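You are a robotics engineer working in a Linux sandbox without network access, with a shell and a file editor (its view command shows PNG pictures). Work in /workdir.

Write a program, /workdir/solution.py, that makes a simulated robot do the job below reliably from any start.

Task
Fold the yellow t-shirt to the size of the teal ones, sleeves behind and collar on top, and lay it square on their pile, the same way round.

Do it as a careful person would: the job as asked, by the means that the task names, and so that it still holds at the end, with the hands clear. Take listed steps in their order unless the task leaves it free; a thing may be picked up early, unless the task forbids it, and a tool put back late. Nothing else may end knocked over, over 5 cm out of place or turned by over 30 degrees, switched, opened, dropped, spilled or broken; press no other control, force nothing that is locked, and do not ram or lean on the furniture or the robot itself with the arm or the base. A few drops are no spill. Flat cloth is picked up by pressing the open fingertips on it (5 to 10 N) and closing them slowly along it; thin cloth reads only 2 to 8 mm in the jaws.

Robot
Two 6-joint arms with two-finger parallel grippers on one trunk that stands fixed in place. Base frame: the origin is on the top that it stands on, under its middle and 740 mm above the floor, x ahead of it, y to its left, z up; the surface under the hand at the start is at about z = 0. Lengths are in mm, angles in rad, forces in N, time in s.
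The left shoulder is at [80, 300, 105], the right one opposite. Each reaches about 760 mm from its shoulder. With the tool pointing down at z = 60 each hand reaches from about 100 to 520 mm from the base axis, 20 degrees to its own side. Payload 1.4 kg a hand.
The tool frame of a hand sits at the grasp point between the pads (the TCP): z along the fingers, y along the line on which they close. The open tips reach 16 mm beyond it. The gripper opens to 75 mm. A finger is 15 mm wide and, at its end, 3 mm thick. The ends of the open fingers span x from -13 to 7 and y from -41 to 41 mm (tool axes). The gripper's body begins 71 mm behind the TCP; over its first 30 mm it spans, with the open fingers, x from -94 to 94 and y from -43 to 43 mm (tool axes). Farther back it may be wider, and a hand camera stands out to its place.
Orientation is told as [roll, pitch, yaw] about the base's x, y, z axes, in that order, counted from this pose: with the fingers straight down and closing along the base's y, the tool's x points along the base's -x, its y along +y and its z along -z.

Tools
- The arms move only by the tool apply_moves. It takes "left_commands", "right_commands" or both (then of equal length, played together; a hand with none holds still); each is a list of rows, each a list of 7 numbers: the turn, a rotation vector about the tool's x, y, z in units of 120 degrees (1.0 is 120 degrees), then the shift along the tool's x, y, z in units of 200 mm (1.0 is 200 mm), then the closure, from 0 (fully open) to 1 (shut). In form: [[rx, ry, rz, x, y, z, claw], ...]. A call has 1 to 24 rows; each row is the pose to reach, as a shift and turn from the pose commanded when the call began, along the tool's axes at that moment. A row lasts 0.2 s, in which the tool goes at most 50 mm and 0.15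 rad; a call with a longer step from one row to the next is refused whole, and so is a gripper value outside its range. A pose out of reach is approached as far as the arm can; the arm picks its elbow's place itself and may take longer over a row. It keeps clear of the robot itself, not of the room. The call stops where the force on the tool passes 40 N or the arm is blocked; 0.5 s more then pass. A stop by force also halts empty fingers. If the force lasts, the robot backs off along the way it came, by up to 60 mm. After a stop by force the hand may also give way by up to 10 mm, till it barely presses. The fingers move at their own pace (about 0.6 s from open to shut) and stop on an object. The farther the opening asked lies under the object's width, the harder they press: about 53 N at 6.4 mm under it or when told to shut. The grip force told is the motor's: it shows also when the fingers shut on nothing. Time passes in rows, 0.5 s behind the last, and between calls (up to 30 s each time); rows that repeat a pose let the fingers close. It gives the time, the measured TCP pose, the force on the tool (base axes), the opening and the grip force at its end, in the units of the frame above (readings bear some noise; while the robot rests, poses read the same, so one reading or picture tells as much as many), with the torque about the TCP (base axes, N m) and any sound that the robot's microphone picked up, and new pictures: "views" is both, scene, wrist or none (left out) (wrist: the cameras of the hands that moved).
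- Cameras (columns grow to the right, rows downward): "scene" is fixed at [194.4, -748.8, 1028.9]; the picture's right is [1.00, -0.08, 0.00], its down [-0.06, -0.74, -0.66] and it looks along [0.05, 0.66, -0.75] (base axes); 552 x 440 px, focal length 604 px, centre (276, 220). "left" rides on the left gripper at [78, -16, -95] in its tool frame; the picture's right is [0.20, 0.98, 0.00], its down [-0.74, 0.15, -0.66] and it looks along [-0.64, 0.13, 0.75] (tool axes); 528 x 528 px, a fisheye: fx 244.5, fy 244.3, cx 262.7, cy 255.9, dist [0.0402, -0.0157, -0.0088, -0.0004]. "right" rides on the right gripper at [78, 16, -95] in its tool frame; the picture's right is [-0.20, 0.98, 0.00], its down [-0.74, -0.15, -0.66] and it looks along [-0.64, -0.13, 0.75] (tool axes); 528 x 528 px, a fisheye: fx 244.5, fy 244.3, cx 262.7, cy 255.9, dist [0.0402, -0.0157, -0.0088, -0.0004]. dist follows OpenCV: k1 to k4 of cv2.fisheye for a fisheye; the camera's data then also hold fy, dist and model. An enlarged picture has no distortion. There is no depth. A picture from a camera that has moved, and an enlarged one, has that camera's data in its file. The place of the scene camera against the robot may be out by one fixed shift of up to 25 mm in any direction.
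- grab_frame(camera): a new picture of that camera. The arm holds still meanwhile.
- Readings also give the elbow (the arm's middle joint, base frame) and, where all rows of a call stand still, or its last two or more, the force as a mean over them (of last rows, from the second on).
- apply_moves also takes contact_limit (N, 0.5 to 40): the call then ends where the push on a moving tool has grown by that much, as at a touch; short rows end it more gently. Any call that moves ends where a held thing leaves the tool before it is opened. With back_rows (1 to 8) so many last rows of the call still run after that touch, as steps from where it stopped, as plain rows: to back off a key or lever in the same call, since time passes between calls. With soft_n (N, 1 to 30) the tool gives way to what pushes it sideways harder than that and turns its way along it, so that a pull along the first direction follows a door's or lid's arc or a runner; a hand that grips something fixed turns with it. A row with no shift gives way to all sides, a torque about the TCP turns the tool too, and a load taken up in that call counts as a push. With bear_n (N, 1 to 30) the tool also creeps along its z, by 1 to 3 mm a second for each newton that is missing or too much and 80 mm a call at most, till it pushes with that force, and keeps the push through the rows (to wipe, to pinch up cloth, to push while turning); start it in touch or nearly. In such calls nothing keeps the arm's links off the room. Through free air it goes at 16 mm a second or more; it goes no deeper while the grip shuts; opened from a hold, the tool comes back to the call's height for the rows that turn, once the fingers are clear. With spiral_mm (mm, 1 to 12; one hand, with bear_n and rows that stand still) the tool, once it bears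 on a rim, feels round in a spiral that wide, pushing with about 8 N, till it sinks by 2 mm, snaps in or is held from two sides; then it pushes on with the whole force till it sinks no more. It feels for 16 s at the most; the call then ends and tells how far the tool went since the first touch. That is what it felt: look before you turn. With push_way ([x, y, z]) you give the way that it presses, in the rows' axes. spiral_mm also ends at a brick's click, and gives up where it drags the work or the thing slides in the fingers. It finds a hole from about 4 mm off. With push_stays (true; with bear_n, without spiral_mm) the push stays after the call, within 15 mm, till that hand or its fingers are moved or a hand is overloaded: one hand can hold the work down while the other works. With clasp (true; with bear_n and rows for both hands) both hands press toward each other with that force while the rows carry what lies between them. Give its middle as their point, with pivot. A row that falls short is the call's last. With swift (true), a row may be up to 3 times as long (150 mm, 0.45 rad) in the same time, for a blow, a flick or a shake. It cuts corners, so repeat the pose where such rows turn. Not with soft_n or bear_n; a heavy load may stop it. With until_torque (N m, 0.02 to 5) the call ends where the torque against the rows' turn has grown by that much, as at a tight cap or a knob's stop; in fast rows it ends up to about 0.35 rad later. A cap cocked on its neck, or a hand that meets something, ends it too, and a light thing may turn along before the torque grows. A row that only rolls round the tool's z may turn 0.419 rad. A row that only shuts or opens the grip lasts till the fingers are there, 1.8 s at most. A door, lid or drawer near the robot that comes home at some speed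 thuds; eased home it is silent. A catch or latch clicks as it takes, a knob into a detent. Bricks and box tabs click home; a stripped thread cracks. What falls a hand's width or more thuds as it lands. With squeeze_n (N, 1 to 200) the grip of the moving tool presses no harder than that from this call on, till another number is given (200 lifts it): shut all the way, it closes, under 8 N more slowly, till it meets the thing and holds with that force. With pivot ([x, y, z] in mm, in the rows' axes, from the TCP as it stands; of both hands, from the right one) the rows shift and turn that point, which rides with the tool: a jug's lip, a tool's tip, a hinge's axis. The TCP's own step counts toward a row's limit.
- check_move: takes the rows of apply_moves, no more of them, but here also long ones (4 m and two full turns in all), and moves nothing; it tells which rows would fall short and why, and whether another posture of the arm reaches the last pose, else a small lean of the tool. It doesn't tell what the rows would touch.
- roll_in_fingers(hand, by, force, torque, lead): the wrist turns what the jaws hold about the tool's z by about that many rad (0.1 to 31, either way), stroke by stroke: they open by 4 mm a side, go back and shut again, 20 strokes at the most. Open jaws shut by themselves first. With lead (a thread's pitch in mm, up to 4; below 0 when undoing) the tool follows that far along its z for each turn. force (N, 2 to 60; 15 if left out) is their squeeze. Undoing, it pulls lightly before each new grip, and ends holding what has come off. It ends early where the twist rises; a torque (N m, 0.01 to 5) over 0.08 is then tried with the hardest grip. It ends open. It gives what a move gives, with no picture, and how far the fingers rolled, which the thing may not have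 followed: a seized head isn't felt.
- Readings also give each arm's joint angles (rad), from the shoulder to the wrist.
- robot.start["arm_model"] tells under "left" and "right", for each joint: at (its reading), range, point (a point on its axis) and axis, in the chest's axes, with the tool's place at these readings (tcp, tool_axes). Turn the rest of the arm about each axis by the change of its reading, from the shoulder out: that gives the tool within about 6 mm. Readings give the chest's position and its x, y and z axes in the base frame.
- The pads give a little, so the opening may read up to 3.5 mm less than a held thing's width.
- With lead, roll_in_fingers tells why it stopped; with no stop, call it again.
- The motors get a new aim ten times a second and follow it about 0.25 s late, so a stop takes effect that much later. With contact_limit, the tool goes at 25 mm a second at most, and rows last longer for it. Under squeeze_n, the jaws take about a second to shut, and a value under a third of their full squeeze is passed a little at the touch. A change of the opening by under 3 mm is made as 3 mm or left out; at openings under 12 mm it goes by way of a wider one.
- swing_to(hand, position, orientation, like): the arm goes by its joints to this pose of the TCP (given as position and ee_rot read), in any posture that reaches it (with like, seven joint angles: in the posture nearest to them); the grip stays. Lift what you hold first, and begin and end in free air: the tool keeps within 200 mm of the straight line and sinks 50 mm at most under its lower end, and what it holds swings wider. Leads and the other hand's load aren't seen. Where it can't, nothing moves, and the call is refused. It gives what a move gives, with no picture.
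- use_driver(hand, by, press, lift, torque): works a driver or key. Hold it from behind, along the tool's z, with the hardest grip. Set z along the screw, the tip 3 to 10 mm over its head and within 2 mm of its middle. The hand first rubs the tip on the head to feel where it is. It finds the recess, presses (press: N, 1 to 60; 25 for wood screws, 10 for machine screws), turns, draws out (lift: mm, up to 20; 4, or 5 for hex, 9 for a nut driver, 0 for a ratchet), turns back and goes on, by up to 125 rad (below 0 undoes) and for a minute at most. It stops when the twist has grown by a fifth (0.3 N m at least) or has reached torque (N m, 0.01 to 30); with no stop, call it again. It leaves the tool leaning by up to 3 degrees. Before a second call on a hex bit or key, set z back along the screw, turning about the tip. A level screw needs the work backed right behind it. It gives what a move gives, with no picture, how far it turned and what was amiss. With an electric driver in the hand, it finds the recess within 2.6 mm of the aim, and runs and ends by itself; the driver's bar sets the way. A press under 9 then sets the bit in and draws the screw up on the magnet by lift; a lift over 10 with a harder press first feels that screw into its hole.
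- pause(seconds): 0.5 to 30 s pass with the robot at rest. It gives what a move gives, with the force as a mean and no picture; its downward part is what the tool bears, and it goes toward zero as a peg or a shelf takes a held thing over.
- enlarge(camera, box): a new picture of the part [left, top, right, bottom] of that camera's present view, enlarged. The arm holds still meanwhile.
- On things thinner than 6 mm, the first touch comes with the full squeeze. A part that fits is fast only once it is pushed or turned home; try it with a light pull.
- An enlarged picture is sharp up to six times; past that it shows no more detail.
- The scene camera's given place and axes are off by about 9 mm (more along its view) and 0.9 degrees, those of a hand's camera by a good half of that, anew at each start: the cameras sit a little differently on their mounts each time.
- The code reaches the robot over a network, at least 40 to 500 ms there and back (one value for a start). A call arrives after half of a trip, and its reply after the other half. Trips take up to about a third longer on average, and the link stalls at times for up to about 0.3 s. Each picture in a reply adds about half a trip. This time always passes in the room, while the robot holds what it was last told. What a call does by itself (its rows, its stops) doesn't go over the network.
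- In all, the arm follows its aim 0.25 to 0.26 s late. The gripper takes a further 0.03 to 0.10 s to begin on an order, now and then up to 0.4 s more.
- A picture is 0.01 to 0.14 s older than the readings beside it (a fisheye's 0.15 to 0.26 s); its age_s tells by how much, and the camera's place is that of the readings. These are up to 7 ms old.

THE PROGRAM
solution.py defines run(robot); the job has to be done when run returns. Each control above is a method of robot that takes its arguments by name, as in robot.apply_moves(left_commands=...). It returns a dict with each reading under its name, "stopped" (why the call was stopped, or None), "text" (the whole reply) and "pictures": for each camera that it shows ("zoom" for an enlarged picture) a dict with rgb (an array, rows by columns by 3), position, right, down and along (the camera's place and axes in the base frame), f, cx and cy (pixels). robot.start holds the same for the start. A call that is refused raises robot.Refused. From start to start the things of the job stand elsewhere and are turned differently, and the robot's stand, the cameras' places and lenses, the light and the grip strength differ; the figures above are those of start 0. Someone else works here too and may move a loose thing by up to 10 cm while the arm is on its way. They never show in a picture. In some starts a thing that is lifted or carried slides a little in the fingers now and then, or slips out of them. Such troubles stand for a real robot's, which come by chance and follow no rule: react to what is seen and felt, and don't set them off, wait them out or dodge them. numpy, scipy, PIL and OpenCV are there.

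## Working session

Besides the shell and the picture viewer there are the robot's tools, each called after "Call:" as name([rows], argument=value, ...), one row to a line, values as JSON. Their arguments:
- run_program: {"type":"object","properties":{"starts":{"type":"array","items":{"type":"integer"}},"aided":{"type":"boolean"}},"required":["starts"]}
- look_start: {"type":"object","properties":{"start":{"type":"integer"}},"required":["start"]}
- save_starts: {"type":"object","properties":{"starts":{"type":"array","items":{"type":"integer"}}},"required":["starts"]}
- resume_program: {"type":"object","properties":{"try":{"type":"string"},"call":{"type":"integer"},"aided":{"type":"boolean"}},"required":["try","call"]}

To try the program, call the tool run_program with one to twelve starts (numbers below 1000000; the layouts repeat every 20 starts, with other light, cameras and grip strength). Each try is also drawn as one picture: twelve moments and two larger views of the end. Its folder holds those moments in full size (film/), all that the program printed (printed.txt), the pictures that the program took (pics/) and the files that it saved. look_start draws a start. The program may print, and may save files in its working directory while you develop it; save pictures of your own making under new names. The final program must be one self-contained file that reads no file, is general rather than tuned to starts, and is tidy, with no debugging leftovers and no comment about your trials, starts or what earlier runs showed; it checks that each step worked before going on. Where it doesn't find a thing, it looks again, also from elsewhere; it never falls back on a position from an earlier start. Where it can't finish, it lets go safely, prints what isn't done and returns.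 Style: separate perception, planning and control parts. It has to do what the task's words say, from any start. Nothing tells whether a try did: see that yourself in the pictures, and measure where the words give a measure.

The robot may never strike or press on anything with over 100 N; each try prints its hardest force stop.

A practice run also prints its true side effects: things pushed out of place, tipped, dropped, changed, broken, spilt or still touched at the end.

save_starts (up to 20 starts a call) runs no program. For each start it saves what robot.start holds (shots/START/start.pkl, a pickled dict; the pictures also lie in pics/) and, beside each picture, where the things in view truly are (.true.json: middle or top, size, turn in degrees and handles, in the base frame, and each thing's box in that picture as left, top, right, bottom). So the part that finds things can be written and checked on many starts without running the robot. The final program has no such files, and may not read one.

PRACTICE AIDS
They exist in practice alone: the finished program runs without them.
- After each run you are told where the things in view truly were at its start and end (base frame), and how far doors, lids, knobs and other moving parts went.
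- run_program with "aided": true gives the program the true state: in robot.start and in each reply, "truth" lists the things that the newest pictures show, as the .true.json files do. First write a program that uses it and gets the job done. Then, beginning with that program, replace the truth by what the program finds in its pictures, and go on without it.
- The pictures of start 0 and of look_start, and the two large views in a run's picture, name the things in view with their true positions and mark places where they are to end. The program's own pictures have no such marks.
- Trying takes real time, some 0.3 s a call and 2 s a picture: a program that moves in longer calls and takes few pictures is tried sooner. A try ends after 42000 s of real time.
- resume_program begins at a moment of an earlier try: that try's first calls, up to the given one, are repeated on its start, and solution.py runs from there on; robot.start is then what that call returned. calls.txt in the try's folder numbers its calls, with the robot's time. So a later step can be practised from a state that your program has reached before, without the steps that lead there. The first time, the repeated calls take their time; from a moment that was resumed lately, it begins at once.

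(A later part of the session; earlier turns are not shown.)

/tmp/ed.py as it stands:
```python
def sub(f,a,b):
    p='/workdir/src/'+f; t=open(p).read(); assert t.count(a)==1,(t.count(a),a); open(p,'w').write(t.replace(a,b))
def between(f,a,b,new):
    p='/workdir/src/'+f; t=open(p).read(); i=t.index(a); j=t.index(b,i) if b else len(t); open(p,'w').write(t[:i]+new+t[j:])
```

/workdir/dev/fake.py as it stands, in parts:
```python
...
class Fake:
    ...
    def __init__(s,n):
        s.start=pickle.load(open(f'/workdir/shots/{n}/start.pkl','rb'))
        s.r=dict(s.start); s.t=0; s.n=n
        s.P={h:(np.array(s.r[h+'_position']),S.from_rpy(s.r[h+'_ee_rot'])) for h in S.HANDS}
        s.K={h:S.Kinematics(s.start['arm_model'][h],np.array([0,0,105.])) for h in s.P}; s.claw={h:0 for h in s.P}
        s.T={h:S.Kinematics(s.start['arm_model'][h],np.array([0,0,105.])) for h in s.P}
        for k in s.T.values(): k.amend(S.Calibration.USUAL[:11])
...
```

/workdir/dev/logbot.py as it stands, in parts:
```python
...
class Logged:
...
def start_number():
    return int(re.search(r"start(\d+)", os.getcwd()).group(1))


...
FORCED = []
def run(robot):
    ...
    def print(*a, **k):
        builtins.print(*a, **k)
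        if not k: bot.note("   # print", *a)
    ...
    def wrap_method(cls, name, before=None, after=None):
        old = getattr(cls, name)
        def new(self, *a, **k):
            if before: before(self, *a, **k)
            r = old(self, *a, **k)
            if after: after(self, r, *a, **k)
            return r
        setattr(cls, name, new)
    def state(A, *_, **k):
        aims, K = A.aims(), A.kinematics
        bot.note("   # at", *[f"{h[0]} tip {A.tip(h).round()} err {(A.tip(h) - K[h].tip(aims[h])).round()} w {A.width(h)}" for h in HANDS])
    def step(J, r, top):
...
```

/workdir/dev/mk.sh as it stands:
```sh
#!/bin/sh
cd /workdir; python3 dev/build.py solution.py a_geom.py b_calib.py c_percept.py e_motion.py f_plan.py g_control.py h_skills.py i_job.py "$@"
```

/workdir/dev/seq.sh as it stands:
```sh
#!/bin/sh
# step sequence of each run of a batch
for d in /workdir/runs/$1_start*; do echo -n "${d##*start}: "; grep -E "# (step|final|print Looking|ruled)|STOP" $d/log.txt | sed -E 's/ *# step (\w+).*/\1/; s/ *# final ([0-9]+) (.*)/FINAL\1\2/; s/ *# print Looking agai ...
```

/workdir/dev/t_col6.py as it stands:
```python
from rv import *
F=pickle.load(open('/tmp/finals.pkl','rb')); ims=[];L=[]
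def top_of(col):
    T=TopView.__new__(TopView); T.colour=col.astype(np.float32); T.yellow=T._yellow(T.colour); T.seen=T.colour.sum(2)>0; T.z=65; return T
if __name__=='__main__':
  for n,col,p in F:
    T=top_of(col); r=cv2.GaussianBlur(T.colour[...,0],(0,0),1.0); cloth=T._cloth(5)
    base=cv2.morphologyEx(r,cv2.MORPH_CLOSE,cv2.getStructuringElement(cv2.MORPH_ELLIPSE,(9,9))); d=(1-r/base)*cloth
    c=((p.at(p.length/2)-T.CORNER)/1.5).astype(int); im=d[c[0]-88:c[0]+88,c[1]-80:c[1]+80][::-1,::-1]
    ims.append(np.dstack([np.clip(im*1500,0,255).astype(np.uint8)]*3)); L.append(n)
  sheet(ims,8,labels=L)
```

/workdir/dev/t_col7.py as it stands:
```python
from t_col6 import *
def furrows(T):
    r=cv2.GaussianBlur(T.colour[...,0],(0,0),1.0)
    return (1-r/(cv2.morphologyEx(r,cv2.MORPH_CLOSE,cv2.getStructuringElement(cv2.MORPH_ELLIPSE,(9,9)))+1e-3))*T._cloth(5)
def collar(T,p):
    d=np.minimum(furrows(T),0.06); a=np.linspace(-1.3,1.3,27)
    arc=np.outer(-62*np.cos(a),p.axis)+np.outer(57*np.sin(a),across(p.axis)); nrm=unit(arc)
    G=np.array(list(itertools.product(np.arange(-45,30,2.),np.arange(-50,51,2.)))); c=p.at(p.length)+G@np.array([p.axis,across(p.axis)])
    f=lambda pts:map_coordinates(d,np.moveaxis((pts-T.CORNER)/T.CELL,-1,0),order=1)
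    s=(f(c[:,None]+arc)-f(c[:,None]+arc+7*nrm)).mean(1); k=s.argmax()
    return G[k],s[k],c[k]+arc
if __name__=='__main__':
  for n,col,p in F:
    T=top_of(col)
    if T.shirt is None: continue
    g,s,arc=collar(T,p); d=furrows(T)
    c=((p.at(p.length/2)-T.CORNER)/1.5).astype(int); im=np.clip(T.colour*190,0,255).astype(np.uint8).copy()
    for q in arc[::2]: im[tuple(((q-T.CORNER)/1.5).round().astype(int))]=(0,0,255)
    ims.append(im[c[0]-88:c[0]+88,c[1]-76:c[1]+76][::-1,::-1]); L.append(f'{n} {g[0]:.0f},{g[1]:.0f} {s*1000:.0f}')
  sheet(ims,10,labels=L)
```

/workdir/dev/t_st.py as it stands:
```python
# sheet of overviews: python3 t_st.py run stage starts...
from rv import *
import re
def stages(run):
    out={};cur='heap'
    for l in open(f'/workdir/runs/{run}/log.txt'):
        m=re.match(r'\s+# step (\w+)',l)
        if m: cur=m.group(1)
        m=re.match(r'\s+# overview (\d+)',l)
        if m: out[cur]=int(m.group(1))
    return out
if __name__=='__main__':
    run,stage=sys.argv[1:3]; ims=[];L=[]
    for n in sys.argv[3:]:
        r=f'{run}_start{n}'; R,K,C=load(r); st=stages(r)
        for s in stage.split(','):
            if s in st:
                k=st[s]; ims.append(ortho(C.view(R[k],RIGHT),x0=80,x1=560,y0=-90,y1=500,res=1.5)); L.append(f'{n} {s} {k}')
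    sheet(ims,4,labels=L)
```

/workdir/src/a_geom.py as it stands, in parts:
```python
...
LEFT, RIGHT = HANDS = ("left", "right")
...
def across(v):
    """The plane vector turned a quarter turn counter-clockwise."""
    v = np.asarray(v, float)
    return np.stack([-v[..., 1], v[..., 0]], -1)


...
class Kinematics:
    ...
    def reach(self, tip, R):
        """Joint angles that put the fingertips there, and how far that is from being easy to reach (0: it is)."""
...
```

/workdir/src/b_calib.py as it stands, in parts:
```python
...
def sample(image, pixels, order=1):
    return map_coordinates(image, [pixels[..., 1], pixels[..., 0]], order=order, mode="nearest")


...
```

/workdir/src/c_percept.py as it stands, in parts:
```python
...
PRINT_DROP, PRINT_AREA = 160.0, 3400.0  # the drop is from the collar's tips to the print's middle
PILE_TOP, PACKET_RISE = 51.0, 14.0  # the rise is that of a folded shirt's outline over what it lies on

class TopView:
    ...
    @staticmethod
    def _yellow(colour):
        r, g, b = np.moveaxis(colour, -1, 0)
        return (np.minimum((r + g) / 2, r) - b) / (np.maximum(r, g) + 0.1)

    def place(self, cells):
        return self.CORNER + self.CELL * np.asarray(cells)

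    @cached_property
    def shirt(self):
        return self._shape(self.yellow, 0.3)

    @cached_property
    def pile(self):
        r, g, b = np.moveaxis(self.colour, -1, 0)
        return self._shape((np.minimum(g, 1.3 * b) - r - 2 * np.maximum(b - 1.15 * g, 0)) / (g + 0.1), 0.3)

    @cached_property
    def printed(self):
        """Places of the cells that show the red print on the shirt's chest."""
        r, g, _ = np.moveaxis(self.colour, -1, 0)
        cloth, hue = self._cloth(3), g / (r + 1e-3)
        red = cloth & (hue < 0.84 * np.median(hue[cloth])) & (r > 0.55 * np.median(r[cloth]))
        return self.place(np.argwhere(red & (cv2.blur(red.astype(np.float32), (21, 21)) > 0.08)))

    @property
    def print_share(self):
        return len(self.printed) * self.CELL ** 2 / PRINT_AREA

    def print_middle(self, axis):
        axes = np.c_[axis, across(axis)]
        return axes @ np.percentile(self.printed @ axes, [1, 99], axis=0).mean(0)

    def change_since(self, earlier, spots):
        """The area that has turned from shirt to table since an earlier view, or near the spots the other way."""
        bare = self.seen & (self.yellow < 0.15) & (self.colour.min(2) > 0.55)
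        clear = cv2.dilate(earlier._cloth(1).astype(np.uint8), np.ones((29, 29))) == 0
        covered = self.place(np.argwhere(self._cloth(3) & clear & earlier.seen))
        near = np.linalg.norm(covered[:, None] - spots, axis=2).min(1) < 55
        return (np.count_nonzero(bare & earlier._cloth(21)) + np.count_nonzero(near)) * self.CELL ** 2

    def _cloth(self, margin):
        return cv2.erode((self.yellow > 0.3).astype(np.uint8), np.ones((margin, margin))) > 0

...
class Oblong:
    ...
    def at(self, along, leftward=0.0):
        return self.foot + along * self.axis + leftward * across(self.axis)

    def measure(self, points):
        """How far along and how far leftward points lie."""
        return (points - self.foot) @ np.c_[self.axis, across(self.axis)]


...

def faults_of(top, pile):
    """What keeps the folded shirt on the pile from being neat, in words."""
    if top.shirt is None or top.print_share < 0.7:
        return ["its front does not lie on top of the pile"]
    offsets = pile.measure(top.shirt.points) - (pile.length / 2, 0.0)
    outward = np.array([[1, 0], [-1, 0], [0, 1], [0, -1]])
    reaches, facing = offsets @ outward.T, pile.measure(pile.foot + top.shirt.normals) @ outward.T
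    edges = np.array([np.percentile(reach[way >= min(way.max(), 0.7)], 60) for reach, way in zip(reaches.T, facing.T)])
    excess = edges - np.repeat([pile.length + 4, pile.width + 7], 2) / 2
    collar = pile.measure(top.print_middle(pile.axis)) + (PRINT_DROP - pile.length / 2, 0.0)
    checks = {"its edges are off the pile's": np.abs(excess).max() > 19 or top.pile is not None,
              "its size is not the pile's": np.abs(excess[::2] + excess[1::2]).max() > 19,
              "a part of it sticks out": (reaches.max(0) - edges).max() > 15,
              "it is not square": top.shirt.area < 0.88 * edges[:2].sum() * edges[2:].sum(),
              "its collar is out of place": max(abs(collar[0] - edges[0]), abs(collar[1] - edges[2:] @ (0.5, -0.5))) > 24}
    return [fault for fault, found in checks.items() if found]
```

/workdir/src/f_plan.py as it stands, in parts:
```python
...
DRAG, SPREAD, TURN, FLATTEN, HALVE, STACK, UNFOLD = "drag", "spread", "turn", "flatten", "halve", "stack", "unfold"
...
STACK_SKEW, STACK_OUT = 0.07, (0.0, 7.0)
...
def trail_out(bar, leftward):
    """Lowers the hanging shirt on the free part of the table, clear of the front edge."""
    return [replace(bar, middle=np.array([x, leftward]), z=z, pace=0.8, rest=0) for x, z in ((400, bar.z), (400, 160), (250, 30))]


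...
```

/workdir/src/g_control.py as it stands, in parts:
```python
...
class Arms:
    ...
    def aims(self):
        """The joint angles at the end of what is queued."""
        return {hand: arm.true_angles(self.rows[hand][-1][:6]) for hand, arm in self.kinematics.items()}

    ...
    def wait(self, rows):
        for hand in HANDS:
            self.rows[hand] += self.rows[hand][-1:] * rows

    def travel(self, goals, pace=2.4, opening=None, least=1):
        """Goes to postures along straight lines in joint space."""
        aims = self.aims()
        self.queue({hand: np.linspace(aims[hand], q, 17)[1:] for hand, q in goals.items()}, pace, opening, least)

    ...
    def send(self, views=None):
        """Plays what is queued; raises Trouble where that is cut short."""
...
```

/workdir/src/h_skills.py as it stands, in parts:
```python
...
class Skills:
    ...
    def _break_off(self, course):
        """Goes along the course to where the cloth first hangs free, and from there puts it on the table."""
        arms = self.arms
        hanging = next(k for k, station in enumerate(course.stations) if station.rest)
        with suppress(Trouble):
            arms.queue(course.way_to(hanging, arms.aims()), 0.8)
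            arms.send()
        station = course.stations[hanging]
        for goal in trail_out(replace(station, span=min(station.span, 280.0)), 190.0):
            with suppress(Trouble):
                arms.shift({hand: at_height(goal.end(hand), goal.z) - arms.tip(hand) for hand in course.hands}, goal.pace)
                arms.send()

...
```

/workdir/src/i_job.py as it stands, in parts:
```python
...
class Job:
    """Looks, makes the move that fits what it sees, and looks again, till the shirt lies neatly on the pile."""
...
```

View /tmp/v.png

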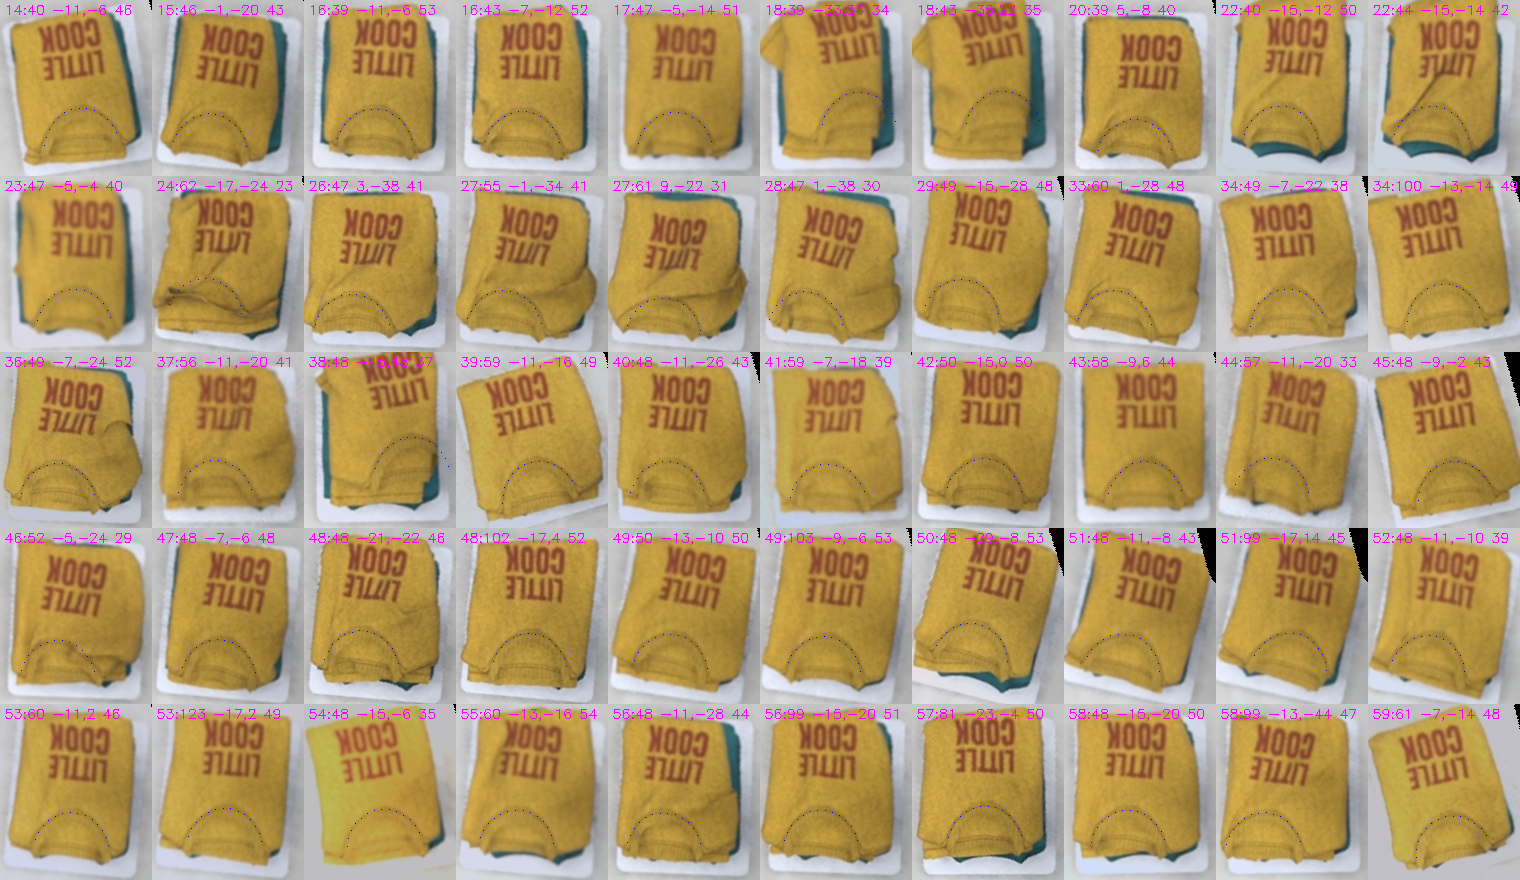

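```bash
cd /workdir/dev; cat > t_x.py <<'E'
from t_col7 import *
res=[]
for n,col,p in F:
    T=top_of(col); g,s,arc=collar(T,p); d=furrows(T)
    P=T.place(np.argwhere((d>0.07)&T._cloth(9))); m=p.measure(P)
    q=p.measure(T.printed); lo,hi=np.percentile(q,[1,99],axis=0)
    inprint=((m>lo-7)&(m<hi+7)).all(1); incol=(np.linalg.norm(m-(p.length+g[0],g[1]),axis=1)<70)|(m[:,0]>p.length+g[0]-45)
    res.append((round((~inprint&~incol).sum()*2.25),n))
print(sorted(res)[::-1])
E
python3 t_x.py
```

```text
[(497, '27:61'), (351, '27:55'), (295, '24:62'), (286, '22:44'), (272, '44:57'), (173, '26:47'), (171, '22:40'), (140, '36:49'), (130, '16:43'), (124, '56:48'), (122, '48:48'), (94, '23:47'), (90, '46:52'), (90, '28:47'), (79, '33:60'), (58, '38:48'), (56, '18:43'), (52, '18:39'), (47, '37:56'), (25, '57:81'), (25, '20:39'), (9, '55:60'), (7, '52:48'), (4, '58:99'), (4, '47:48'), (2, '41:59'), (2, '34:49'), (2, '15:46'), (0, '59:61'), (0, '58:48'), (0, '56:99'), (0, '54:48'), (0, '53:60'), (0, '53:123'), (0, '51:99'), (0, '51:48'), (0, '50:48'), (0, '49:50'), (0, '49:103'), (0, '48:102'), (0, '45:48'), (0, '43:58'), (0, '42:50'), (0, '40:48'), (0, '39:59'), (0, '34:100'), (0, '29:49'), (0, '17:47'), (0, '16:39'), (0, '14:40')]
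```

```bash
cd /workdir/dev; cat > /tmp/e.py <<'E'
exec(open('/tmp/ed.py').read())
sub('c_percept.py','''    def change_since(self''','''    @cached_property
    def furrows(self):
        """For each cell of the shirt, by what share it is darker than those round it: seams, creases and letters."""
        red = cv2.GaussianBlur(self.colour[..., 0], (0, 0), 1.0)
        filled = cv2.morphologyEx(red, cv2.MORPH_CLOSE, cv2.getStructuringElement(cv2.MORPH_ELLIPSE, (9, 9)))
        return (1 - red / (filled + 1e-3)) * self._cloth(5)

    def collar(self, near, axis):
        """The middle of the arc that the collar's seam draws near that place, or None if none shows."""
        angles, steps = np.linspace(-1.3, 1.3, 27), np.arange(-50.0, 51.0, 2.0)
        arc = np.c_[-np.cos(angles), np.sin(angles)] * COLLAR_ARC @ [axis, across(axis)]
        middles = near + np.array(list(itertools.product(steps, steps)))
        on, beside = (sample(np.minimum(self.furrows, 0.06), ((middles[:, None] + line - self.CORNER) / self.CELL)[..., ::-1])
                      for line in (arc, 1.12 * arc))
        scores = (on - beside).mean(1)
        return middles[scores.argmax()] if scores.max() > 0.025 else None

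    def creased_area(self, collar, axis):
        """The area of the furrows that belong neither to the print nor to the collar and shoulders."""
        axes = np.c_[axis, across(axis)]
        cells = (self.place(np.argwhere((self.furrows > 0.07) & self._cloth(9))) - collar) @ axes
        low, high = np.percentile((self.printed - collar) @ axes, [1, 99], axis=0)
        plain = ((cells < low - 7) | (cells > high + 7)).any(1) & (np.linalg.norm(cells, axis=1) > 70) & (cells[:, 0] < -45)
        return np.count_nonzero(plain) * self.CELL ** 2

    def change_since(self''')
sub('c_percept.py','''PILE_TOP, PACKET''','''COLLAR_ARC = (62.0, 57.0)  # depth and half the width of the collar's seam
PILE_TOP, PACKET''')
between('c_percept.py','def faults_of(',None,'''def faults_of(top, pile):
    """What keeps the folded shirt on the pile from being neat, in words."""
    if top.shirt is None or top.print_share < 0.7:
        return ["its front does not lie on top of the pile"]
    collar = top.collar(pile.at(pile.length - 8), pile.axis)
    if collar is None:
        return ["its collar does not show"]
    middle = np.array([pile.length / 2, 0.0])
    outward = np.array([[1, 0], [-1, 0], [0, 1], [0, -1]])
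    reaches = (pile.measure(top.shirt.points) - middle) @ outward.T
    facing = pile.measure(pile.foot + top.shirt.normals) @ outward.T
    edges = np.array([np.percentile(reach[way >= min(way.max(), 0.7)], 60) for reach, way in zip(reaches.T, facing.T)])
    excess = edges - np.repeat([pile.length + 4, pile.width + 6], 2) / 2
    collar_off = pile.measure(collar) - middle - (edges[0] - 5, edges[2:] @ (0.5, -0.5))
    checks = {"its edges are off the pile's": np.abs(excess).max() > 19 or top.pile is not None,
              "its size is not the pile's": np.abs(excess[::2] + excess[1::2]).max() > 17,
              "a part of it sticks out": (reaches.max(0) - edges).max() > 15,
              "it is not square": top.shirt.area < 0.88 * edges[:2].sum() * edges[2:].sum(),
              "it is creased": top.creased_area(collar, pile.axis) > 200,
              "its collar is out of place": np.abs(collar_off).max() > 21}
    return [fault for fault, found in checks.items() if found]
''')
E
python3 /tmp/e.py; cat > t_x.py <<'E'
from t_col6 import *
import time
for n,col,p in F:
    T=top_of(col); f=faults_of(T,p)
    if f: print(n,[x.split()[1]+x.split()[-1][:4] for x in f],end='; ')
E
time python3 t_x.py
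```

```text
15:46 ['sizepile']; 16:39 ['sizepile']; 16:43 ['sizepile']; 18:39 ['sizepile', 'partout', 'collarplac']; 18:43 ['edgespile', 'sizepile', 'partout', 'collarplac']; 22:40 ['edgespile', 'partout']; 22:44 ['edgespile', 'sizepile', 'partout', 'iscrea']; 23:47 ['sizepile']; 24:62 ['collarshow']; 26:47 ['collarplac']; 27:55 ['partout', 'iscrea', 'collarplac']; 27:61 ['partout', 'iscrea']; 28:47 ['collarplac']; 29:49 ['collarplac']; 33:60 ['collarplac']; 34:49 ['partout', 'collarplac']; 38:48 ['edgespile', 'sizepile', 'partout', 'collarplac']; 39:59 ['sizepile']; 40:48 ['collarplac']; 44:57 ['iscrea']; 46:52 ['collarplac']; 58:99 ['collarplac']; 
real	0m2.628s
user	0m2.668s
sys	0m0.173s
```

```bash
cd /workdir/dev; cat > e8.py <<'E'


VARIANTS = {60 + k: dict(STACK_OUT=(0.0, (5.0, 9.0)[k % 2])) for k in range(12)}
DROPS = {68: (SPREAD, 4, LEFT), 69: (FLATTEN, 1, RIGHT), 70: (HALVE, 1, LEFT), 71: (STACK, 3, RIGHT)}


def experiment(bot, wrap_method):
    Job.ROUNDS, Job.ROUNDS_TO_REFOLD = 16, 7
    n = start_number(); state = dict(kind=None, count=0, done=False)
    if n <= 65: FORCED.append("it is a test")
    wrap_method(Job, "approach", after=lambda J, r, top: state.update(kind=r[0].kind, count=0))
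    def drop(S, course, fault):
        if n in DROPS and not state["done"] and fault.startswith("lost"):
            state["count"] += 1
            if (state["kind"], state["count"]) == DROPS[n][:2]:
                state["done"] = True; hand = DROPS[n][2]; A = S.arms
                for opening in 25.0, 0.0:
                    A.travel({hand: A.aims()[hand]}, pace=1, opening=opening); A.wait(4)
                A.send()
    wrap_method(Skills, "_check_hold", before=drop)
    if n in (66, 67):
        old = moves_for
        def moves(top, last, pile, edge):
            for move in old(top, last, pile, edge):
                if state["kind"] or (move.kind == DRAG and HANDS[n - 66] in move.swerves): yield move
        globals()["moves_for"] = moves
E
sed -i 's/for h in HANDS\])$/for h in HANDS])/' logbot.py; ./mk.sh dev/logbot.py dev/e8.py; sed -n 1,200p fake.py | grep -n "start_number\|argv" ; sed -i 's/^seq=.*/seq=[tops[k] for k in (["heap"] if n in (66,67) else [])+{68:["heap"],69:["heap","spread","turn"],70:["heap","spread","turn","flatten"],71:["heap","spread","turn","flatten","half"]}.get(n,[])+["heap","spread","turn","flatten","half"]*4]/' f7.py; for n in 66 71; do python3 fake.py $n f7.py 2>&1 | grep -E "# (step|print|final)|Error|Traceback" | cut -c1-150; done
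```

```text
43:    n=int(sys.argv[1]); os.makedirs(f'/tmp/fake_start{n}',exist_ok=True); os.chdir(f'/tmp/fake_start{n}')
44:    exec(open('/workdir/dev/'+sys.argv[2]).read())
Traceback (most recent call last):
FileNotFoundError: [Errno 2] No such file or directory: '/workdir/shots/66/start.pkl'
Traceback (most recent call last):
FileNotFoundError: [Errno 2] No such file or directory: '/workdir/shots/71/start.pkl'
```

```bash
cd /workdir/dev; grep -n "shots" fake.py; sed -i 's#shots/{n}/start.pkl#shots/{n%20}/start.pkl#' fake.py; sed -i 's/^seq=.*/seq=[tops[k] for k in {66:["heap"],67:["heap"],68:["heap"],69:["heap","spread","turn"],70:["heap","spread","turn","flatten"],71:["heap","spread","turn","flatten","half"]}.get(n,[])+["heap","spread","turn","flatten","half"]*4]/' f7.py; for n in 67 71; do python3 fake.py $n f7.py 2>&1 | grep -E "# (step|print|final)|Error|Traceback" | cut -c1-150; done
```

```text
8:        s.start=pickle.load(open(f'/workdir/shots/{n}/start.pkl','rb'))
   # step drag cost 0.1 gap 61/57 l [185. 146.] swerve -0.69 r [185. 146.] swerve 0.00
   # step spread cost 2.7 gap 37/35 l [360. 262.] swerve 0.30 r [179. 153.] swerve 0.60
   # step turn cost 1.2 gap 44/43 l [467. 317.] swerve -0.00 r [448.  36.] swerve 0.00
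   # step flatten cost 4.9 gap 49/47 l [204.  41.] swerve -0.00 r [470.   5.] swerve 0.25
   # step halve cost 0.1 gap 66/64 l [385. 325.] swerve 0.00 r [303.  39.] swerve -0.00
   # step stack cost 1.5 gap 39/37 l [202. 142.] swerve 0.00 r [370.  81.] swerve 0.00
   # final 65 ["its edges are off the pile's", "its size is not the pile's", 'its collar is out of place']
   # print Folding the shirt again, as its edges are off the pile's and its size is not the pile's and its collar is out of place
   # step unfold cost 1.1 gap 39/37 l [ 241. -106.] swerve 0.00 r [ 247. -267.] swerve -0.00
   # step spread cost 0.7 gap 54/44 l [286. 293.] swerve 0.30 r [217. 130.] swerve 0.00
   # step turn cost 1.2 gap 44/43 l [467. 317.] swerve -0.00 r [448.  36.] swerve 0.00
   # step flatten cost 4.9 gap 49/47 l [204.  41.] swerve -0.00 r [470.   5.] swerve 0.25
   # step halve cost 0.1 gap 66/64 l [385. 325.] swerve 0.00 r [303.  39.] swerve -0.00
   # step stack cost 1.5 gap 39/37 l [202. 142.] swerve 0.00 r [370.  81.] swerve 0.00
   # final 120 ["its edges are off the pile's", "its size is not the pile's", 'its collar is out of place']
   # print Not done: the shirt is on the pile, but its edges are off the pile's and its size is not the pile's and its collar is out of place.
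   # print sim 121 calls, real 27
   # step spread cost 2.7 gap 37/34 l [360. 262.] swerve 0.30 r [179. 153.] swerve 0.60
   # step turn cost 1.2 gap 44/43 l [467. 317.] swerve 0.00 r [448.  36.] swerve 0.00
   # step flatten cost 4.9 gap 49/47 l [204.  41.] swerve -0.00 r [470.   5.] swerve 0.25
   # step halve cost 0.1 gap 66/64 l [385. 325.] swerve 0.00 r [303.  39.] swerve -0.00
   # step stack cost 1.5 gap 39/37 l [202. 142.] swerve 0.00 r [370.  81.] swerve 0.00
   # final 59 ["its edges are off the pile's", "its size is not the pile's", 'its collar is out of place']
   # print Folding the shirt again, as its edges are off the pile's and its size is not the pile's and its collar is out of place
   # step unfold cost 1.1 gap 39/37 l [ 241. -106.] swerve 0.00 r [ 247. -267.] swerve -0.00
   # step spread cost 0.7 gap 54/44 l [286. 293.] swerve 0.30 r [217. 130.] swerve -0.00
   # step turn cost 1.2 gap 44/43 l [467. 317.] swerve 0.00 r [448.  36.] swerve 0.00
   # step flatten cost 4.9 gap 49/47 l [204.  41.] swerve -0.00 r [470.   5.] swerve 0.25
   # step halve cost 0.1 gap 66/64 l [385. 325.] swerve 0.00 r [303.  39.] swerve -0.00
   # step stack cost 1.5 gap 39/37 l [202. 142.] swerve 0.00 r [370.  81.] swerve 0.00
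   # final 114 ["its edges are off the pile's", "its size is not the pile's", 'its collar is out of place']
   # print Not done: the shirt is on the pile, but its edges are off the pile's and its size is not the pile's and its collar is out of place.
   # print sim 115 calls, real 22
```

```bash
cd /workdir/dev; for k in 19 57; do python3 fake.py 71 f7.py $k 2>&1 | grep -A7 -E "STOP|Error|Traceback" | grep -v "# at" | cut -c1-190 | head -8; done
```

```text
19  rows 17 t=53.4 | l [422.7, 341.2, 370.1]  | r [406.8, -5.3, 371.8]   STOP test stop @@ gap 49 pole 50 tipz 2 pile 259 limit 0.00
20  rows 1 t=54.4 | l [422.8, 341.2, 370.2]  | r [406.9, -5.3, 371.9]    @@ gap 296 pole 256 tipz 360 pile 281 limit 0.00
21  rows 2 t=55.6 | l [400.7, 336.0, 370.2]  | r [388.1, 39.4, 372.5]    @@ gap 252 pole 222 tipz 360 pile 279 limit 0.00
22  rows 6 t=57.6 | l [401.6, 338.8, 170.8]  | r [387.8, 42.3, 174.6]    @@ gap 251 pole 185 tipz 160 pile 90 limit 0.00
23  rows 6 t=59.6 | l [246.3, 337.2, 39.7]  | r [235.0, 46.3, 46.1]    @@ gap 209 pole 61 tipz 30 pile -25 limit 0.00
57  rows 12 t=173.4 | l [403.3, -84.9, 78.1]  | r [210.8, -103.5, 81.3]   STOP test stop @@ gap 62 pole 26 tipz 66 pile 5 limit 0.00
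58  rows 13 t=176.8 | l [398.4, -59.3, 375.3]  | r [210.8, -93.7, 375.0]    @@ gap 62 pole 27 tipz 90 pile 28 limit 0.00
59  rows 12 t=180.0 | l [295.0, 203.6, 333.2]  | r [360.8, 15.5, 334.5]    @@ gap 88 pole 81 tipz 322 pile 273 limit 0.00
60  rows 3 t=181.4 | l [364.2, 283.3, 331.9]  | r [430.0, 95.1, 332.3]    @@ gap 154 pole 150 tipz 322 pile 222 limit 0.00
61  rows 5 t=183.2 | l [366.1, 284.6, 171.4]  | r [429.2, 96.8, 172.4]    @@ gap 155 pole 156 tipz 160 pile 115 limit 0.00
```

```bash
cd /workdir/dev; grep -n "pile" fake.py
```

```text
25:        dm=1e9; zm=1e9; st=0; zb=1e9; pole=1e9; pile=1e9; json.dumps(C)
35:                on=(b[:,1]<-60)&(b[:,1]>-310)&(b[:,0]>170)&(b[:,0]<470); pile=min([pile,*(b[on,2]-S.BALL_RADII[on]-51)])
39:        s.text=f'@@ gap {dm:.0f} pole {pole:.0f} tipz {zm:.0f} pile {min(pile,999):.0f} limit {st:.2f}'
```

```bash
cd /workdir/dev; cat > /tmp/e.py <<'E'
exec(open('/tmp/ed.py').read())
sub('h_skills.py','min(station.span, 280.0)), 190.0)','min(station.span, 260.0)), 210.0)')
sub('f_plan.py','(400, 160), (250, 30))]','(400, 170), (260, 55))]')
E
python3 /tmp/e.py; ./mk.sh dev/logbot.py dev/e8.py; python3 fake.py 71 f7.py 19 2>&1 | grep -A7 -E "STOP|Error|Traceback" | grep -v "# at" | cut -c1-190 | head -6
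```

```text
19  rows 17 t=53.4 | l [422.7, 341.2, 370.1]  | r [406.8, -5.3, 371.8]   STOP test stop @@ gap 49 pole 50 tipz 2 pile 259 limit 0.00
20  rows 1 t=54.4 | l [422.8, 341.2, 370.2]  | r [406.9, -5.3, 371.9]    @@ gap 296 pole 256 tipz 360 pile 281 limit 0.00
21  rows 3 t=55.8 | l [400.0, 346.1, 370.1]  | r [389.3, 69.9, 372.1]    @@ gap 232 pole 216 tipz 360 pile 273 limit 0.00
22  rows 6 t=57.8 | l [400.7, 348.8, 180.7]  | r [388.5, 72.5, 184.6]    @@ gap 232 pole 192 tipz 170 pile 100 limit 0.00
23  rows 5 t=59.6 | l [256.1, 347.3, 64.7]  | r [245.5, 75.1, 70.5]    @@ gap 188 pole 74 tipz 55 pile -15 limit 0.00
```

Call:
run_program(starts=[60,61,62,63,64,65,66,67,68,69,70,71])

```text
start 60: the program ran to its end; ended at 408 s after 107 calls; force stops 0; side effects: none; picture: runs/015_start60/film.png
truly, at the start (base frame, mm): yellow t-shirt middle [279.0, 207.0, 32.0], its own corners (two of the hem, then the upper outer ends) [[275.0, 286.0, 1.0], [283.0, 214.0, 1.0], [181.0, 158.0, 1.0], [356.0, 262.0, 1.0]], the middle of its top edge [257.0, 123.0, 5.0], 20% lying open; folded teal t-shirt middle [308.0, -191.0, 40.0], turned 91.0 degrees; folded teal t-shirt middle [298.0, -195.0, 19.0], turned 89.0 degrees; white board middle [303.0, -195.0, 5.0], turned 90.0 degrees
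truly, at the end (base frame, mm): yellow t-shirt middle [314.0, -187.0, 64.0], its own corners (two of the hem, then the upper outer ends) [[220.0, -200.0, 53.0], [212.0, -170.0, 52.0], [290.0, -215.0, 68.0], [323.0, -132.0, 52.0]], the middle of its top edge [199.0, -195.0, 67.0], 26% lying open
Folding the shirt again, as it is a test
Done.
sim 107 calls, real 7545

start 61: the program ran to its end; ended at 386 s after 125 calls; force stops 0; side effects: none; picture: runs/015_start61/film.png
truly, at the start (base frame, mm): yellow t-shirt middle [261.0, 213.0, 32.0], its own corners (two of the hem, then the upper outer ends) [[265.0, 134.0, 1.0], [257.0, 206.0, 1.0], [359.0, 262.0, 1.0], [184.0, 158.0, 1.0]], the middle of its top edge [283.0, 297.0, 5.0], 20% lying open; folded teal t-shirt middle [346.0, -173.0, 40.0], turned 95.0 degrees; folded teal t-shirt middle [334.0, -181.0, 19.0], turned 93.0 degrees; white board middle [341.0, -178.0, 5.0], turned 94.0 degrees
truly, at the end (base frame, mm): yellow t-shirt middle [346.0, -169.0, 64.0], its own corners (two of the hem, then the upper outer ends) [[260.0, -142.0, 52.0], [230.0, -138.0, 51.0], [326.0, -207.0, 62.0], [330.0, -136.0, 58.0]], the middle of its top edge [235.0, -172.0, 60.0], 25% lying open
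Folding the shirt again, as it is a test
Done.
sim 125 calls, real 7192

start 62: the program ran to its end; ended at 414 s after 120 calls; force stops 0; side effects: none; picture: runs/015_start62/film.png
truly, at the start (base frame, mm): yellow t-shirt middle [279.0, 207.0, 32.0], its own corners (two of the hem, then the upper outer ends) [[275.0, 286.0, 1.0], [283.0, 214.0, 1.0], [181.0, 158.0, 1.0], [356.0, 262.0, 1.0]], the middle of its top edge [257.0, 123.0, 5.0], 20% lying open; folded teal t-shirt middle [336.0, -184.0, 40.0], turned 87.0 degrees; folded teal t-shirt middle [326.0, -184.0, 19.0], turned 85.0 degrees; white board middle [331.0, -188.0, 5.0], turned 86.0 degrees
truly, at the end (base frame, mm): yellow t-shirt middle [346.0, -185.0, 63.0], its own corners (two of the hem, then the upper outer ends) [[251.0, -162.0, 52.0], [243.0, -160.0, 52.0], [312.0, -221.0, 67.0], [350.0, -132.0, 52.0]], the middle of its top edge [239.0, -183.0, 64.0], 26% lying open
Folding the shirt again, as it is a test
Looking again, as the right hand caught no cloth
Done.
sim 120 calls, real 7744

start 63: the program ran to its end; ended at 396 s after 127 calls; force stops 0; side effects: none; picture: runs/015_start63/film.png
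truly, at the start (base frame, mm): yellow t-shirt middle [261.0, 213.0, 32.0], its own corners (two of the hem, then the upper outer ends) [[265.0, 134.0, 1.0], [257.0, 206.0, 1.0], [359.0, 262.0, 1.0], [184.0, 158.0, 1.0]], the middle of its top edge [283.0, 297.0, 5.0], 20% lying open; folded teal t-shirt middle [308.0, -176.0, 40.0], turned 92.0 degrees; folded teal t-shirt middle [298.0, -181.0, 19.0], turned 90.0 degrees; white board middle [303.0, -181.0, 5.0], turned 91.0 degrees
truly, at the end (base frame, mm): yellow t-shirt middle [316.0, -173.0, 63.0], its own corners (two of the hem, then the upper outer ends) [[233.0, -154.0, 52.0], [196.0, -138.0, 52.0], [303.0, -183.0, 72.0], [301.0, -120.0, 52.0]], the middle of its top edge [204.0, -181.0, 57.0], 26% lying open
Folding the shirt again, as it is a test
Looking again, as the right hand lost the cloth
Done.
sim 127 calls, real 7338

start 64: the program ran to its end; ended at 394 s after 119 calls; force stops 0; side effects: none; picture: runs/015_start64/film.png
truly, at the start (base frame, mm): yellow t-shirt middle [261.0, 213.0, 32.0], its own corners (two of the hem, then the upper outer ends) [[265.0, 134.0, 1.0], [257.0, 206.0, 1.0], [359.0, 262.0, 1.0], [184.0, 158.0, 1.0]], the middle of its top edge [283.0, 297.0, 5.0], 20% lying open; folded teal t-shirt middle [335.0, -178.0, 40.0], turned 83.0 degrees; folded teal t-shirt middle [325.0, -174.0, 19.0], turned 81.0 degrees; white board middle [329.0, -182.0, 5.0], turned 82.0 degrees
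truly, at the end (base frame, mm): yellow t-shirt middle [346.0, -181.0, 64.0], its own corners (two of the hem, then the upper outer ends) [[261.0, -158.0, 52.0], [258.0, -138.0, 52.0], [306.0, -197.0, 63.0], [362.0, -143.0, 59.0]], the middle of its top edge [237.0, -171.0, 64.0], 28% lying open
Folding the shirt again, as it is a test
Done.
sim 119 calls, real 7495

start 65: the program ran to its end; ended at 370 s after 113 calls; force stops 0; side effects: none; picture: runs/015_start65/film.png
truly, at the start (base frame, mm): yellow t-shirt middle [279.0, 207.0, 32.0], its own corners (two of the hem, then the upper outer ends) [[275.0, 286.0, 1.0], [283.0, 214.0, 1.0], [181.0, 158.0, 1.0], [356.0, 262.0, 1.0]], the middle of its top edge [257.0, 123.0, 5.0], 20% lying open; folded teal t-shirt middle [334.0, -180.0, 40.0], turned 103.0 degrees; folded teal t-shirt middle [324.0, -192.0, 19.0], turned 101.0 degrees; white board middle [330.0, -185.0, 5.0], turned 102.0 degrees
truly, at the end (base frame, mm): yellow t-shirt middle [336.0, -180.0, 63.0], its own corners (two of the hem, then the upper outer ends) [[239.0, -202.0, 52.0], [224.0, -182.0, 52.0], [348.0, -227.0, 65.0], [290.0, -156.0, 52.0]], the middle of its top edge [230.0, -184.0, 61.0], 27% lying open
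Folding the shirt again, as it is a test
Done.
sim 113 calls, real 7092

start 66: the program ran to its end; ended at 507 s after 143 calls; force stops 0; side effects: none; picture: runs/015_start66/film.png
truly, at the start (base frame, mm): yellow t-shirt middle [279.0, 207.0, 32.0], its own corners (two of the hem, then the upper outer ends) [[275.0, 286.0, 1.0], [283.0, 214.0, 1.0], [181.0, 158.0, 1.0], [356.0, 262.0, 1.0]], the middle of its top edge [257.0, 123.0, 5.0], 20% lying open; folded teal t-shirt middle [310.0, -184.0, 40.0], turned 89.0 degrees; folded teal t-shirt middle [300.0, -186.0, 19.0], turned 87.0 degrees; white board middle [305.0, -189.0, 5.0], turned 88.0 degrees
truly, at the end (base frame, mm): yellow t-shirt middle [316.0, -182.0, 64.0], its own corners (two of the hem, then the upper outer ends) [[229.0, -164.0, 52.0], [205.0, -150.0, 52.0], [304.0, -217.0, 60.0], [300.0, -149.0, 52.0]], the middle of its top edge [211.0, -180.0, 59.0], 26% lying open
Looking again, as the shirt has been moved
Looking again, as the shirt has been moved
Done.
sim 143 calls, real 8376

start 67: the program ran to its end; ended at 280 s after 92 calls; force stops 0; side effects: none; picture: runs/015_start67/film.png
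truly, at the start (base frame, mm): yellow t-shirt middle [279.0, 207.0, 32.0], its own corners (two of the hem, then the upper outer ends) [[275.0, 286.0, 1.0], [283.0, 214.0, 1.0], [181.0, 158.0, 1.0], [356.0, 262.0, 1.0]], the middle of its top edge [257.0, 123.0, 5.0], 20% lying open; folded teal t-shirt middle [318.0, -194.0, 40.0], turned 86.0 degrees; folded teal t-shirt middle [308.0, -193.0, 19.0], turned 83.0 degrees; white board middle [312.0, -198.0, 5.0], turned 85.0 degrees
truly, at the end (base frame, mm): yellow t-shirt middle [323.0, -195.0, 65.0], its own corners (two of the hem, then the upper outer ends) [[235.0, -163.0, 52.0], [219.0, -139.0, 52.0], [313.0, -230.0, 71.0], [306.0, -161.0, 51.0]], the middle of its top edge [221.0, -181.0, 69.0], 26% lying open
Done.
sim 92 calls, real 6026

start 68: the program ran to its end; ended at 368 s after 106 calls; force stops 0; side effects: none; picture: runs/015_start68/film.png
truly, at the start (base frame, mm): yellow t-shirt middle [279.0, 207.0, 32.0], its own corners (two of the hem, then the upper outer ends) [[275.0, 286.0, 1.0], [283.0, 214.0, 1.0], [181.0, 158.0, 1.0], [356.0, 262.0, 1.0]], the middle of its top edge [257.0, 123.0, 5.0], 20% lying open; folded teal t-shirt middle [313.0, -188.0, 40.0], turned 86.0 degrees; folded teal t-shirt middle [303.0, -187.0, 19.0], turned 84.0 degrees; white board middle [308.0, -192.0, 5.0], turned 85.0 degrees
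truly, at the end (base frame, mm): yellow t-shirt middle [312.0, -191.0, 64.0], its own corners (two of the hem, then the upper outer ends) [[210.0, -181.0, 58.0], [223.0, -157.0, 52.0], [308.0, -217.0, 64.0], [304.0, -164.0, 54.0]], the middle of its top edge [209.0, -173.0, 62.0], 27% lying open
Looking again, as the left hand lost the cloth
Done.
sim 106 calls, real 6632

start 69: the program ran to its end; ended at 418 s after 121 calls; force stops 0; side effects: none; picture: runs/015_start69/film.png
truly, at the start (base frame, mm): yellow t-shirt middle [279.0, 207.0, 32.0], its own corners (two of the hem, then the upper outer ends) [[275.0, 286.0, 1.0], [283.0, 214.0, 1.0], [181.0, 158.0, 1.0], [356.0, 262.0, 1.0]], the middle of its top edge [257.0, 123.0, 5.0], 20% lying open; folded teal t-shirt middle [319.0, -181.0, 40.0], turned 83.0 degrees; folded teal t-shirt middle [309.0, -177.0, 19.0], turned 80.0 degrees; white board middle [314.0, -185.0, 5.0], turned 82.0 degrees
truly, at the end (base frame, mm): yellow t-shirt middle [344.0, -184.0, 64.0], its own corners (two of the hem, then the upper outer ends) [[268.0, -151.0, 52.0], [243.0, -129.0, 59.0], [322.0, -215.0, 72.0], [337.0, -160.0, 51.0]], the middle of its top edge [244.0, -165.0, 63.0], 28% lying open
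Looking again, as the right hand lost the cloth
Not done: the shirt is on the pile, but its edges are off the pile's.
sim 121 calls, real 7543

start 70: the program ran to its end; ended at 449 s after 137 calls; force stops 0; side effects: none; picture: runs/015_start70/film.png
truly, at the start (base frame, mm): yellow t-shirt middle [279.0, 207.0, 32.0], its own corners (two of the hem, then the upper outer ends) [[275.0, 286.0, 1.0], [283.0, 214.0, 1.0], [181.0, 158.0, 1.0], [356.0, 262.0, 1.0]], the middle of its top edge [257.0, 123.0, 5.0], 20% lying open; folded teal t-shirt middle [301.0, -189.0, 40.0], turned 77.0 degrees; folded teal t-shirt middle [291.0, -188.0, 19.0], turned 74.0 degrees; white board middle [295.0, -192.0, 5.0], turned 75.0 degrees
truly, at the end (base frame, mm): yellow t-shirt middle [348.0, -200.0, 60.0], its own corners (two of the hem, then the upper outer ends) [[213.0, -136.0, 56.0], [219.0, -74.0, 56.0], [296.0, -144.0, 71.0], [479.0, -193.0, 3.0]], the middle of its top edge [322.0, -263.0, 52.0], 31% lying open
Looking again, as the left hand lost the cloth
Folding the shirt again, as its edges are off the pile's and its size is not the pile's and its collar is out of place
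Not done: the shirt is on the pile, but its front does not lie on top of the pile.
sim 137 calls, real 7885

start 71: the program ran to its end; ended at 381 s after 104 calls; force stops 0; side effects: none; picture: runs/015_start71/film.png
truly, at the start (base frame, mm): yellow t-shirt middle [279.0, 207.0, 32.0], its own corners (two of the hem, then the upper outer ends) [[275.0, 286.0, 1.0], [283.0, 214.0, 1.0], [181.0, 158.0, 1.0], [356.0, 262.0, 1.0]], the middle of its top edge [257.0, 123.0, 5.0], 20% lying open; folded teal t-shirt middle [289.0, -180.0, 40.0], turned 79.0 degrees; folded teal t-shirt middle [279.0, -178.0, 19.0], turned 76.0 degrees; white board middle [283.0, -183.0, 5.0], turned 77.0 degrees
truly, at the end (base frame, mm): yellow t-shirt middle [307.0, -183.0, 63.0], its own corners (two of the hem, then the upper outer ends) [[227.0, -142.0, 52.0], [196.0, -112.0, 53.0], [263.0, -206.0, 62.0], [329.0, -124.0, 52.0]], the middle of its top edge [202.0, -168.0, 60.0], 25% lying open
Looking again, as the right hand lost the cloth
Done.
sim 104 calls, real 7444
```

```bash
cd /workdir/dev; ./seq.sh 015 | grep .; python3 t_fin.py 015 60 61 62 63 64 65 60:1 61:1 62:1 63:1 64:1 65:1 66 67 68 69 70 70:1 71; python3 -c "
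from PIL import Image; i=Image.open('/tmp/v.png'); i.resize((i.width*3//4,i.height*3//4),Image.LANCZOS).save('/tmp/v.png')"
```

```text
60: sp fl ha ST FINAL50[] unfold sp tu fl ha ST FINAL106[] 
61: sp tu fl ha XX ST FINAL63[] unfold sp tu fl ha XX ST FINAL124[] 
62: sp fl ha ST FINAL50[] unfold sp fl tu fl !(the right hand caught no clo) fl ha ST FINAL119[] 
63: sp tu fl ha XX ST FINAL62[] unfold !(the right hand lost the clot) sp tu fl ha XX ST FINAL126[] 
64: sp tu fl ha ST FINAL59[] unfold sp tu fl ha XX ST FINAL118[] 
65: sp fl ha X ST FINAL52[] unfold sp tu fl ha XX ST FINAL112[] 
66: drag sp !(the shirt has been moved) sp !(the shirt has been moved) sp X sp tu sp fl sp fl sp sp fl ha ST FINAL142[] 
67: drag sp sp sp sp fl ha XX ST FINAL91[] 
68: sp !(the left hand lost the cloth) sp tu fl ha sp fl ha XX ST FINAL105[] 
69: sp fl !(the right hand lost the clot) sp sp sp sp fl tu fl ha ST FINAL120["its edges are off the pile's"] 
70: sp fl ha !(the left hand lost the cloth) sp fl ha ST FINAL81["its edges are off the pile's", "its size is not the pile's", 'its collar is out of place'] unfold sp tu fl ha ST FINAL136['its front does not lie on top of the pile'] 
71: sp fl ha ST !(the right hand lost the clot) sp sp fl ha ST FINAL103[] 
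60 pile 211x170 edges(collar,fold,far,near) [ 3.  4. -1.  1.] out [2. 6. 1. 5.] size 217x170 box 225x175 collar [ 2. -1.] 0
61 pile 213x170 edges(collar,fold,far,near) [-1. -2. -2.  8.] out [ 6.  4.  2. 10.] size 210x175 box 220x187 collar [-1. -1.] 0
62 pile 214x170 edges(collar,fold,far,near) [-4.  1.  3.  3.] out [11.  3.  2. 11.] size 211x176 box 225x189 collar [-9.  2.] 0
63 pile 215x172 edges(collar,fold,far,near) [-2. -0.  2.  0.] out [2. 3. 2. 5.] size 213x174 box 217x180 collar [-3. 12.] 0
64 pile 214x171 edges(collar,fold,far,near) [-6.  3. -3. 14.] out [7. 4. 2. 7.] size 211x183 box 222x191 collar [ 0. -9.] 0
65 pile 213x170 edges(collar,fold,far,near) [-4.  6.  1.  4.] out [4. 4. 1. 5.] size 215x175 box 222x181 collar [-0. -1.] 0
60:1 pile 211x170 edges(collar,fold,far,near) [ 2.  1. -2.  3.] out [4. 2. 1. 6.] size 214x171 box 220x178 collar [ 2. -2.] 0
61:1 pile 213x170 edges(collar,fold,far,near) [ 3. -2. -3.  5.] out [2. 3. 2. 5.] size 214x172 box 219x179 collar [-2.  2.] 0
62:1 pile 214x170 edges(collar,fold,far,near) [-5.  7.  1. -0.] out [3. 4. 2. 7.] size 216x171 box 223x180 collar [-7. -4.] 0
63:1 pile 215x172 edges(collar,fold,far,near) [-4.  3.  0.  6.] out [4. 5. 2. 7.] size 214x178 box 223x187 collar [-1. -1.] 0
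64:1 pile 214x171 edges(collar,fold,far,near) [-11.   8.   8.   8.] out [8. 8. 1. 4.] size 210x187 box 226x192 collar [-3. -0.] 0
65:1 pile 214x170 edges(collar,fold,far,near) [-1. -3.  4.  5.] out [4. 5. 1. 7.] size 209x180 box 217x188 collar [ 7. -3.] 0
66 pile 210x168 edges(collar,fold,far,near) [-0.  1. -0.  2.] out [3. 6. 1. 4.] size 211x169 box 220x174 collar [ 6. -5.] 0
67 pile 211x168 edges(collar,fold,far,near) [1. 1. 5. 1.] out [2. 5. 1. 8.] size 212x175 box 219x184 collar [3. 3.] 0
68 pile 212x170 edges(collar,fold,far,near) [ 6. -5.  8.  3.] out [5. 2. 2. 8.] size 213x182 box 220x191 collar [ 6. -5.] 0
69 pile 213x171 edges(collar,fold,far,near) [-11.  21.   0.   7.] out [10.  6.  3.  3.] size 224x179 box 240x186 collar [-23. -13.] 1
70 pile 211x171 edges(collar,fold,far,near) [-16.  20. -19.   7.] out [10. 11.  2.  6.] size 215x159 box 236x167 collar [-34.  -5.] 3
70:1 pile 211x170 edges(collar,fold,far,near) [ 6. 44. -3. -1.] out [ 5. 11.  6.  8.] size 261x167 box 276x180 collar [-59.  10.] 1
71 pile 209x169 edges(collar,fold,far,near) [-9. 11. -1. -2.] out [7. 6. 1. 9.] size 211x166 box 225x176 collar [-6.  0.] 0
```

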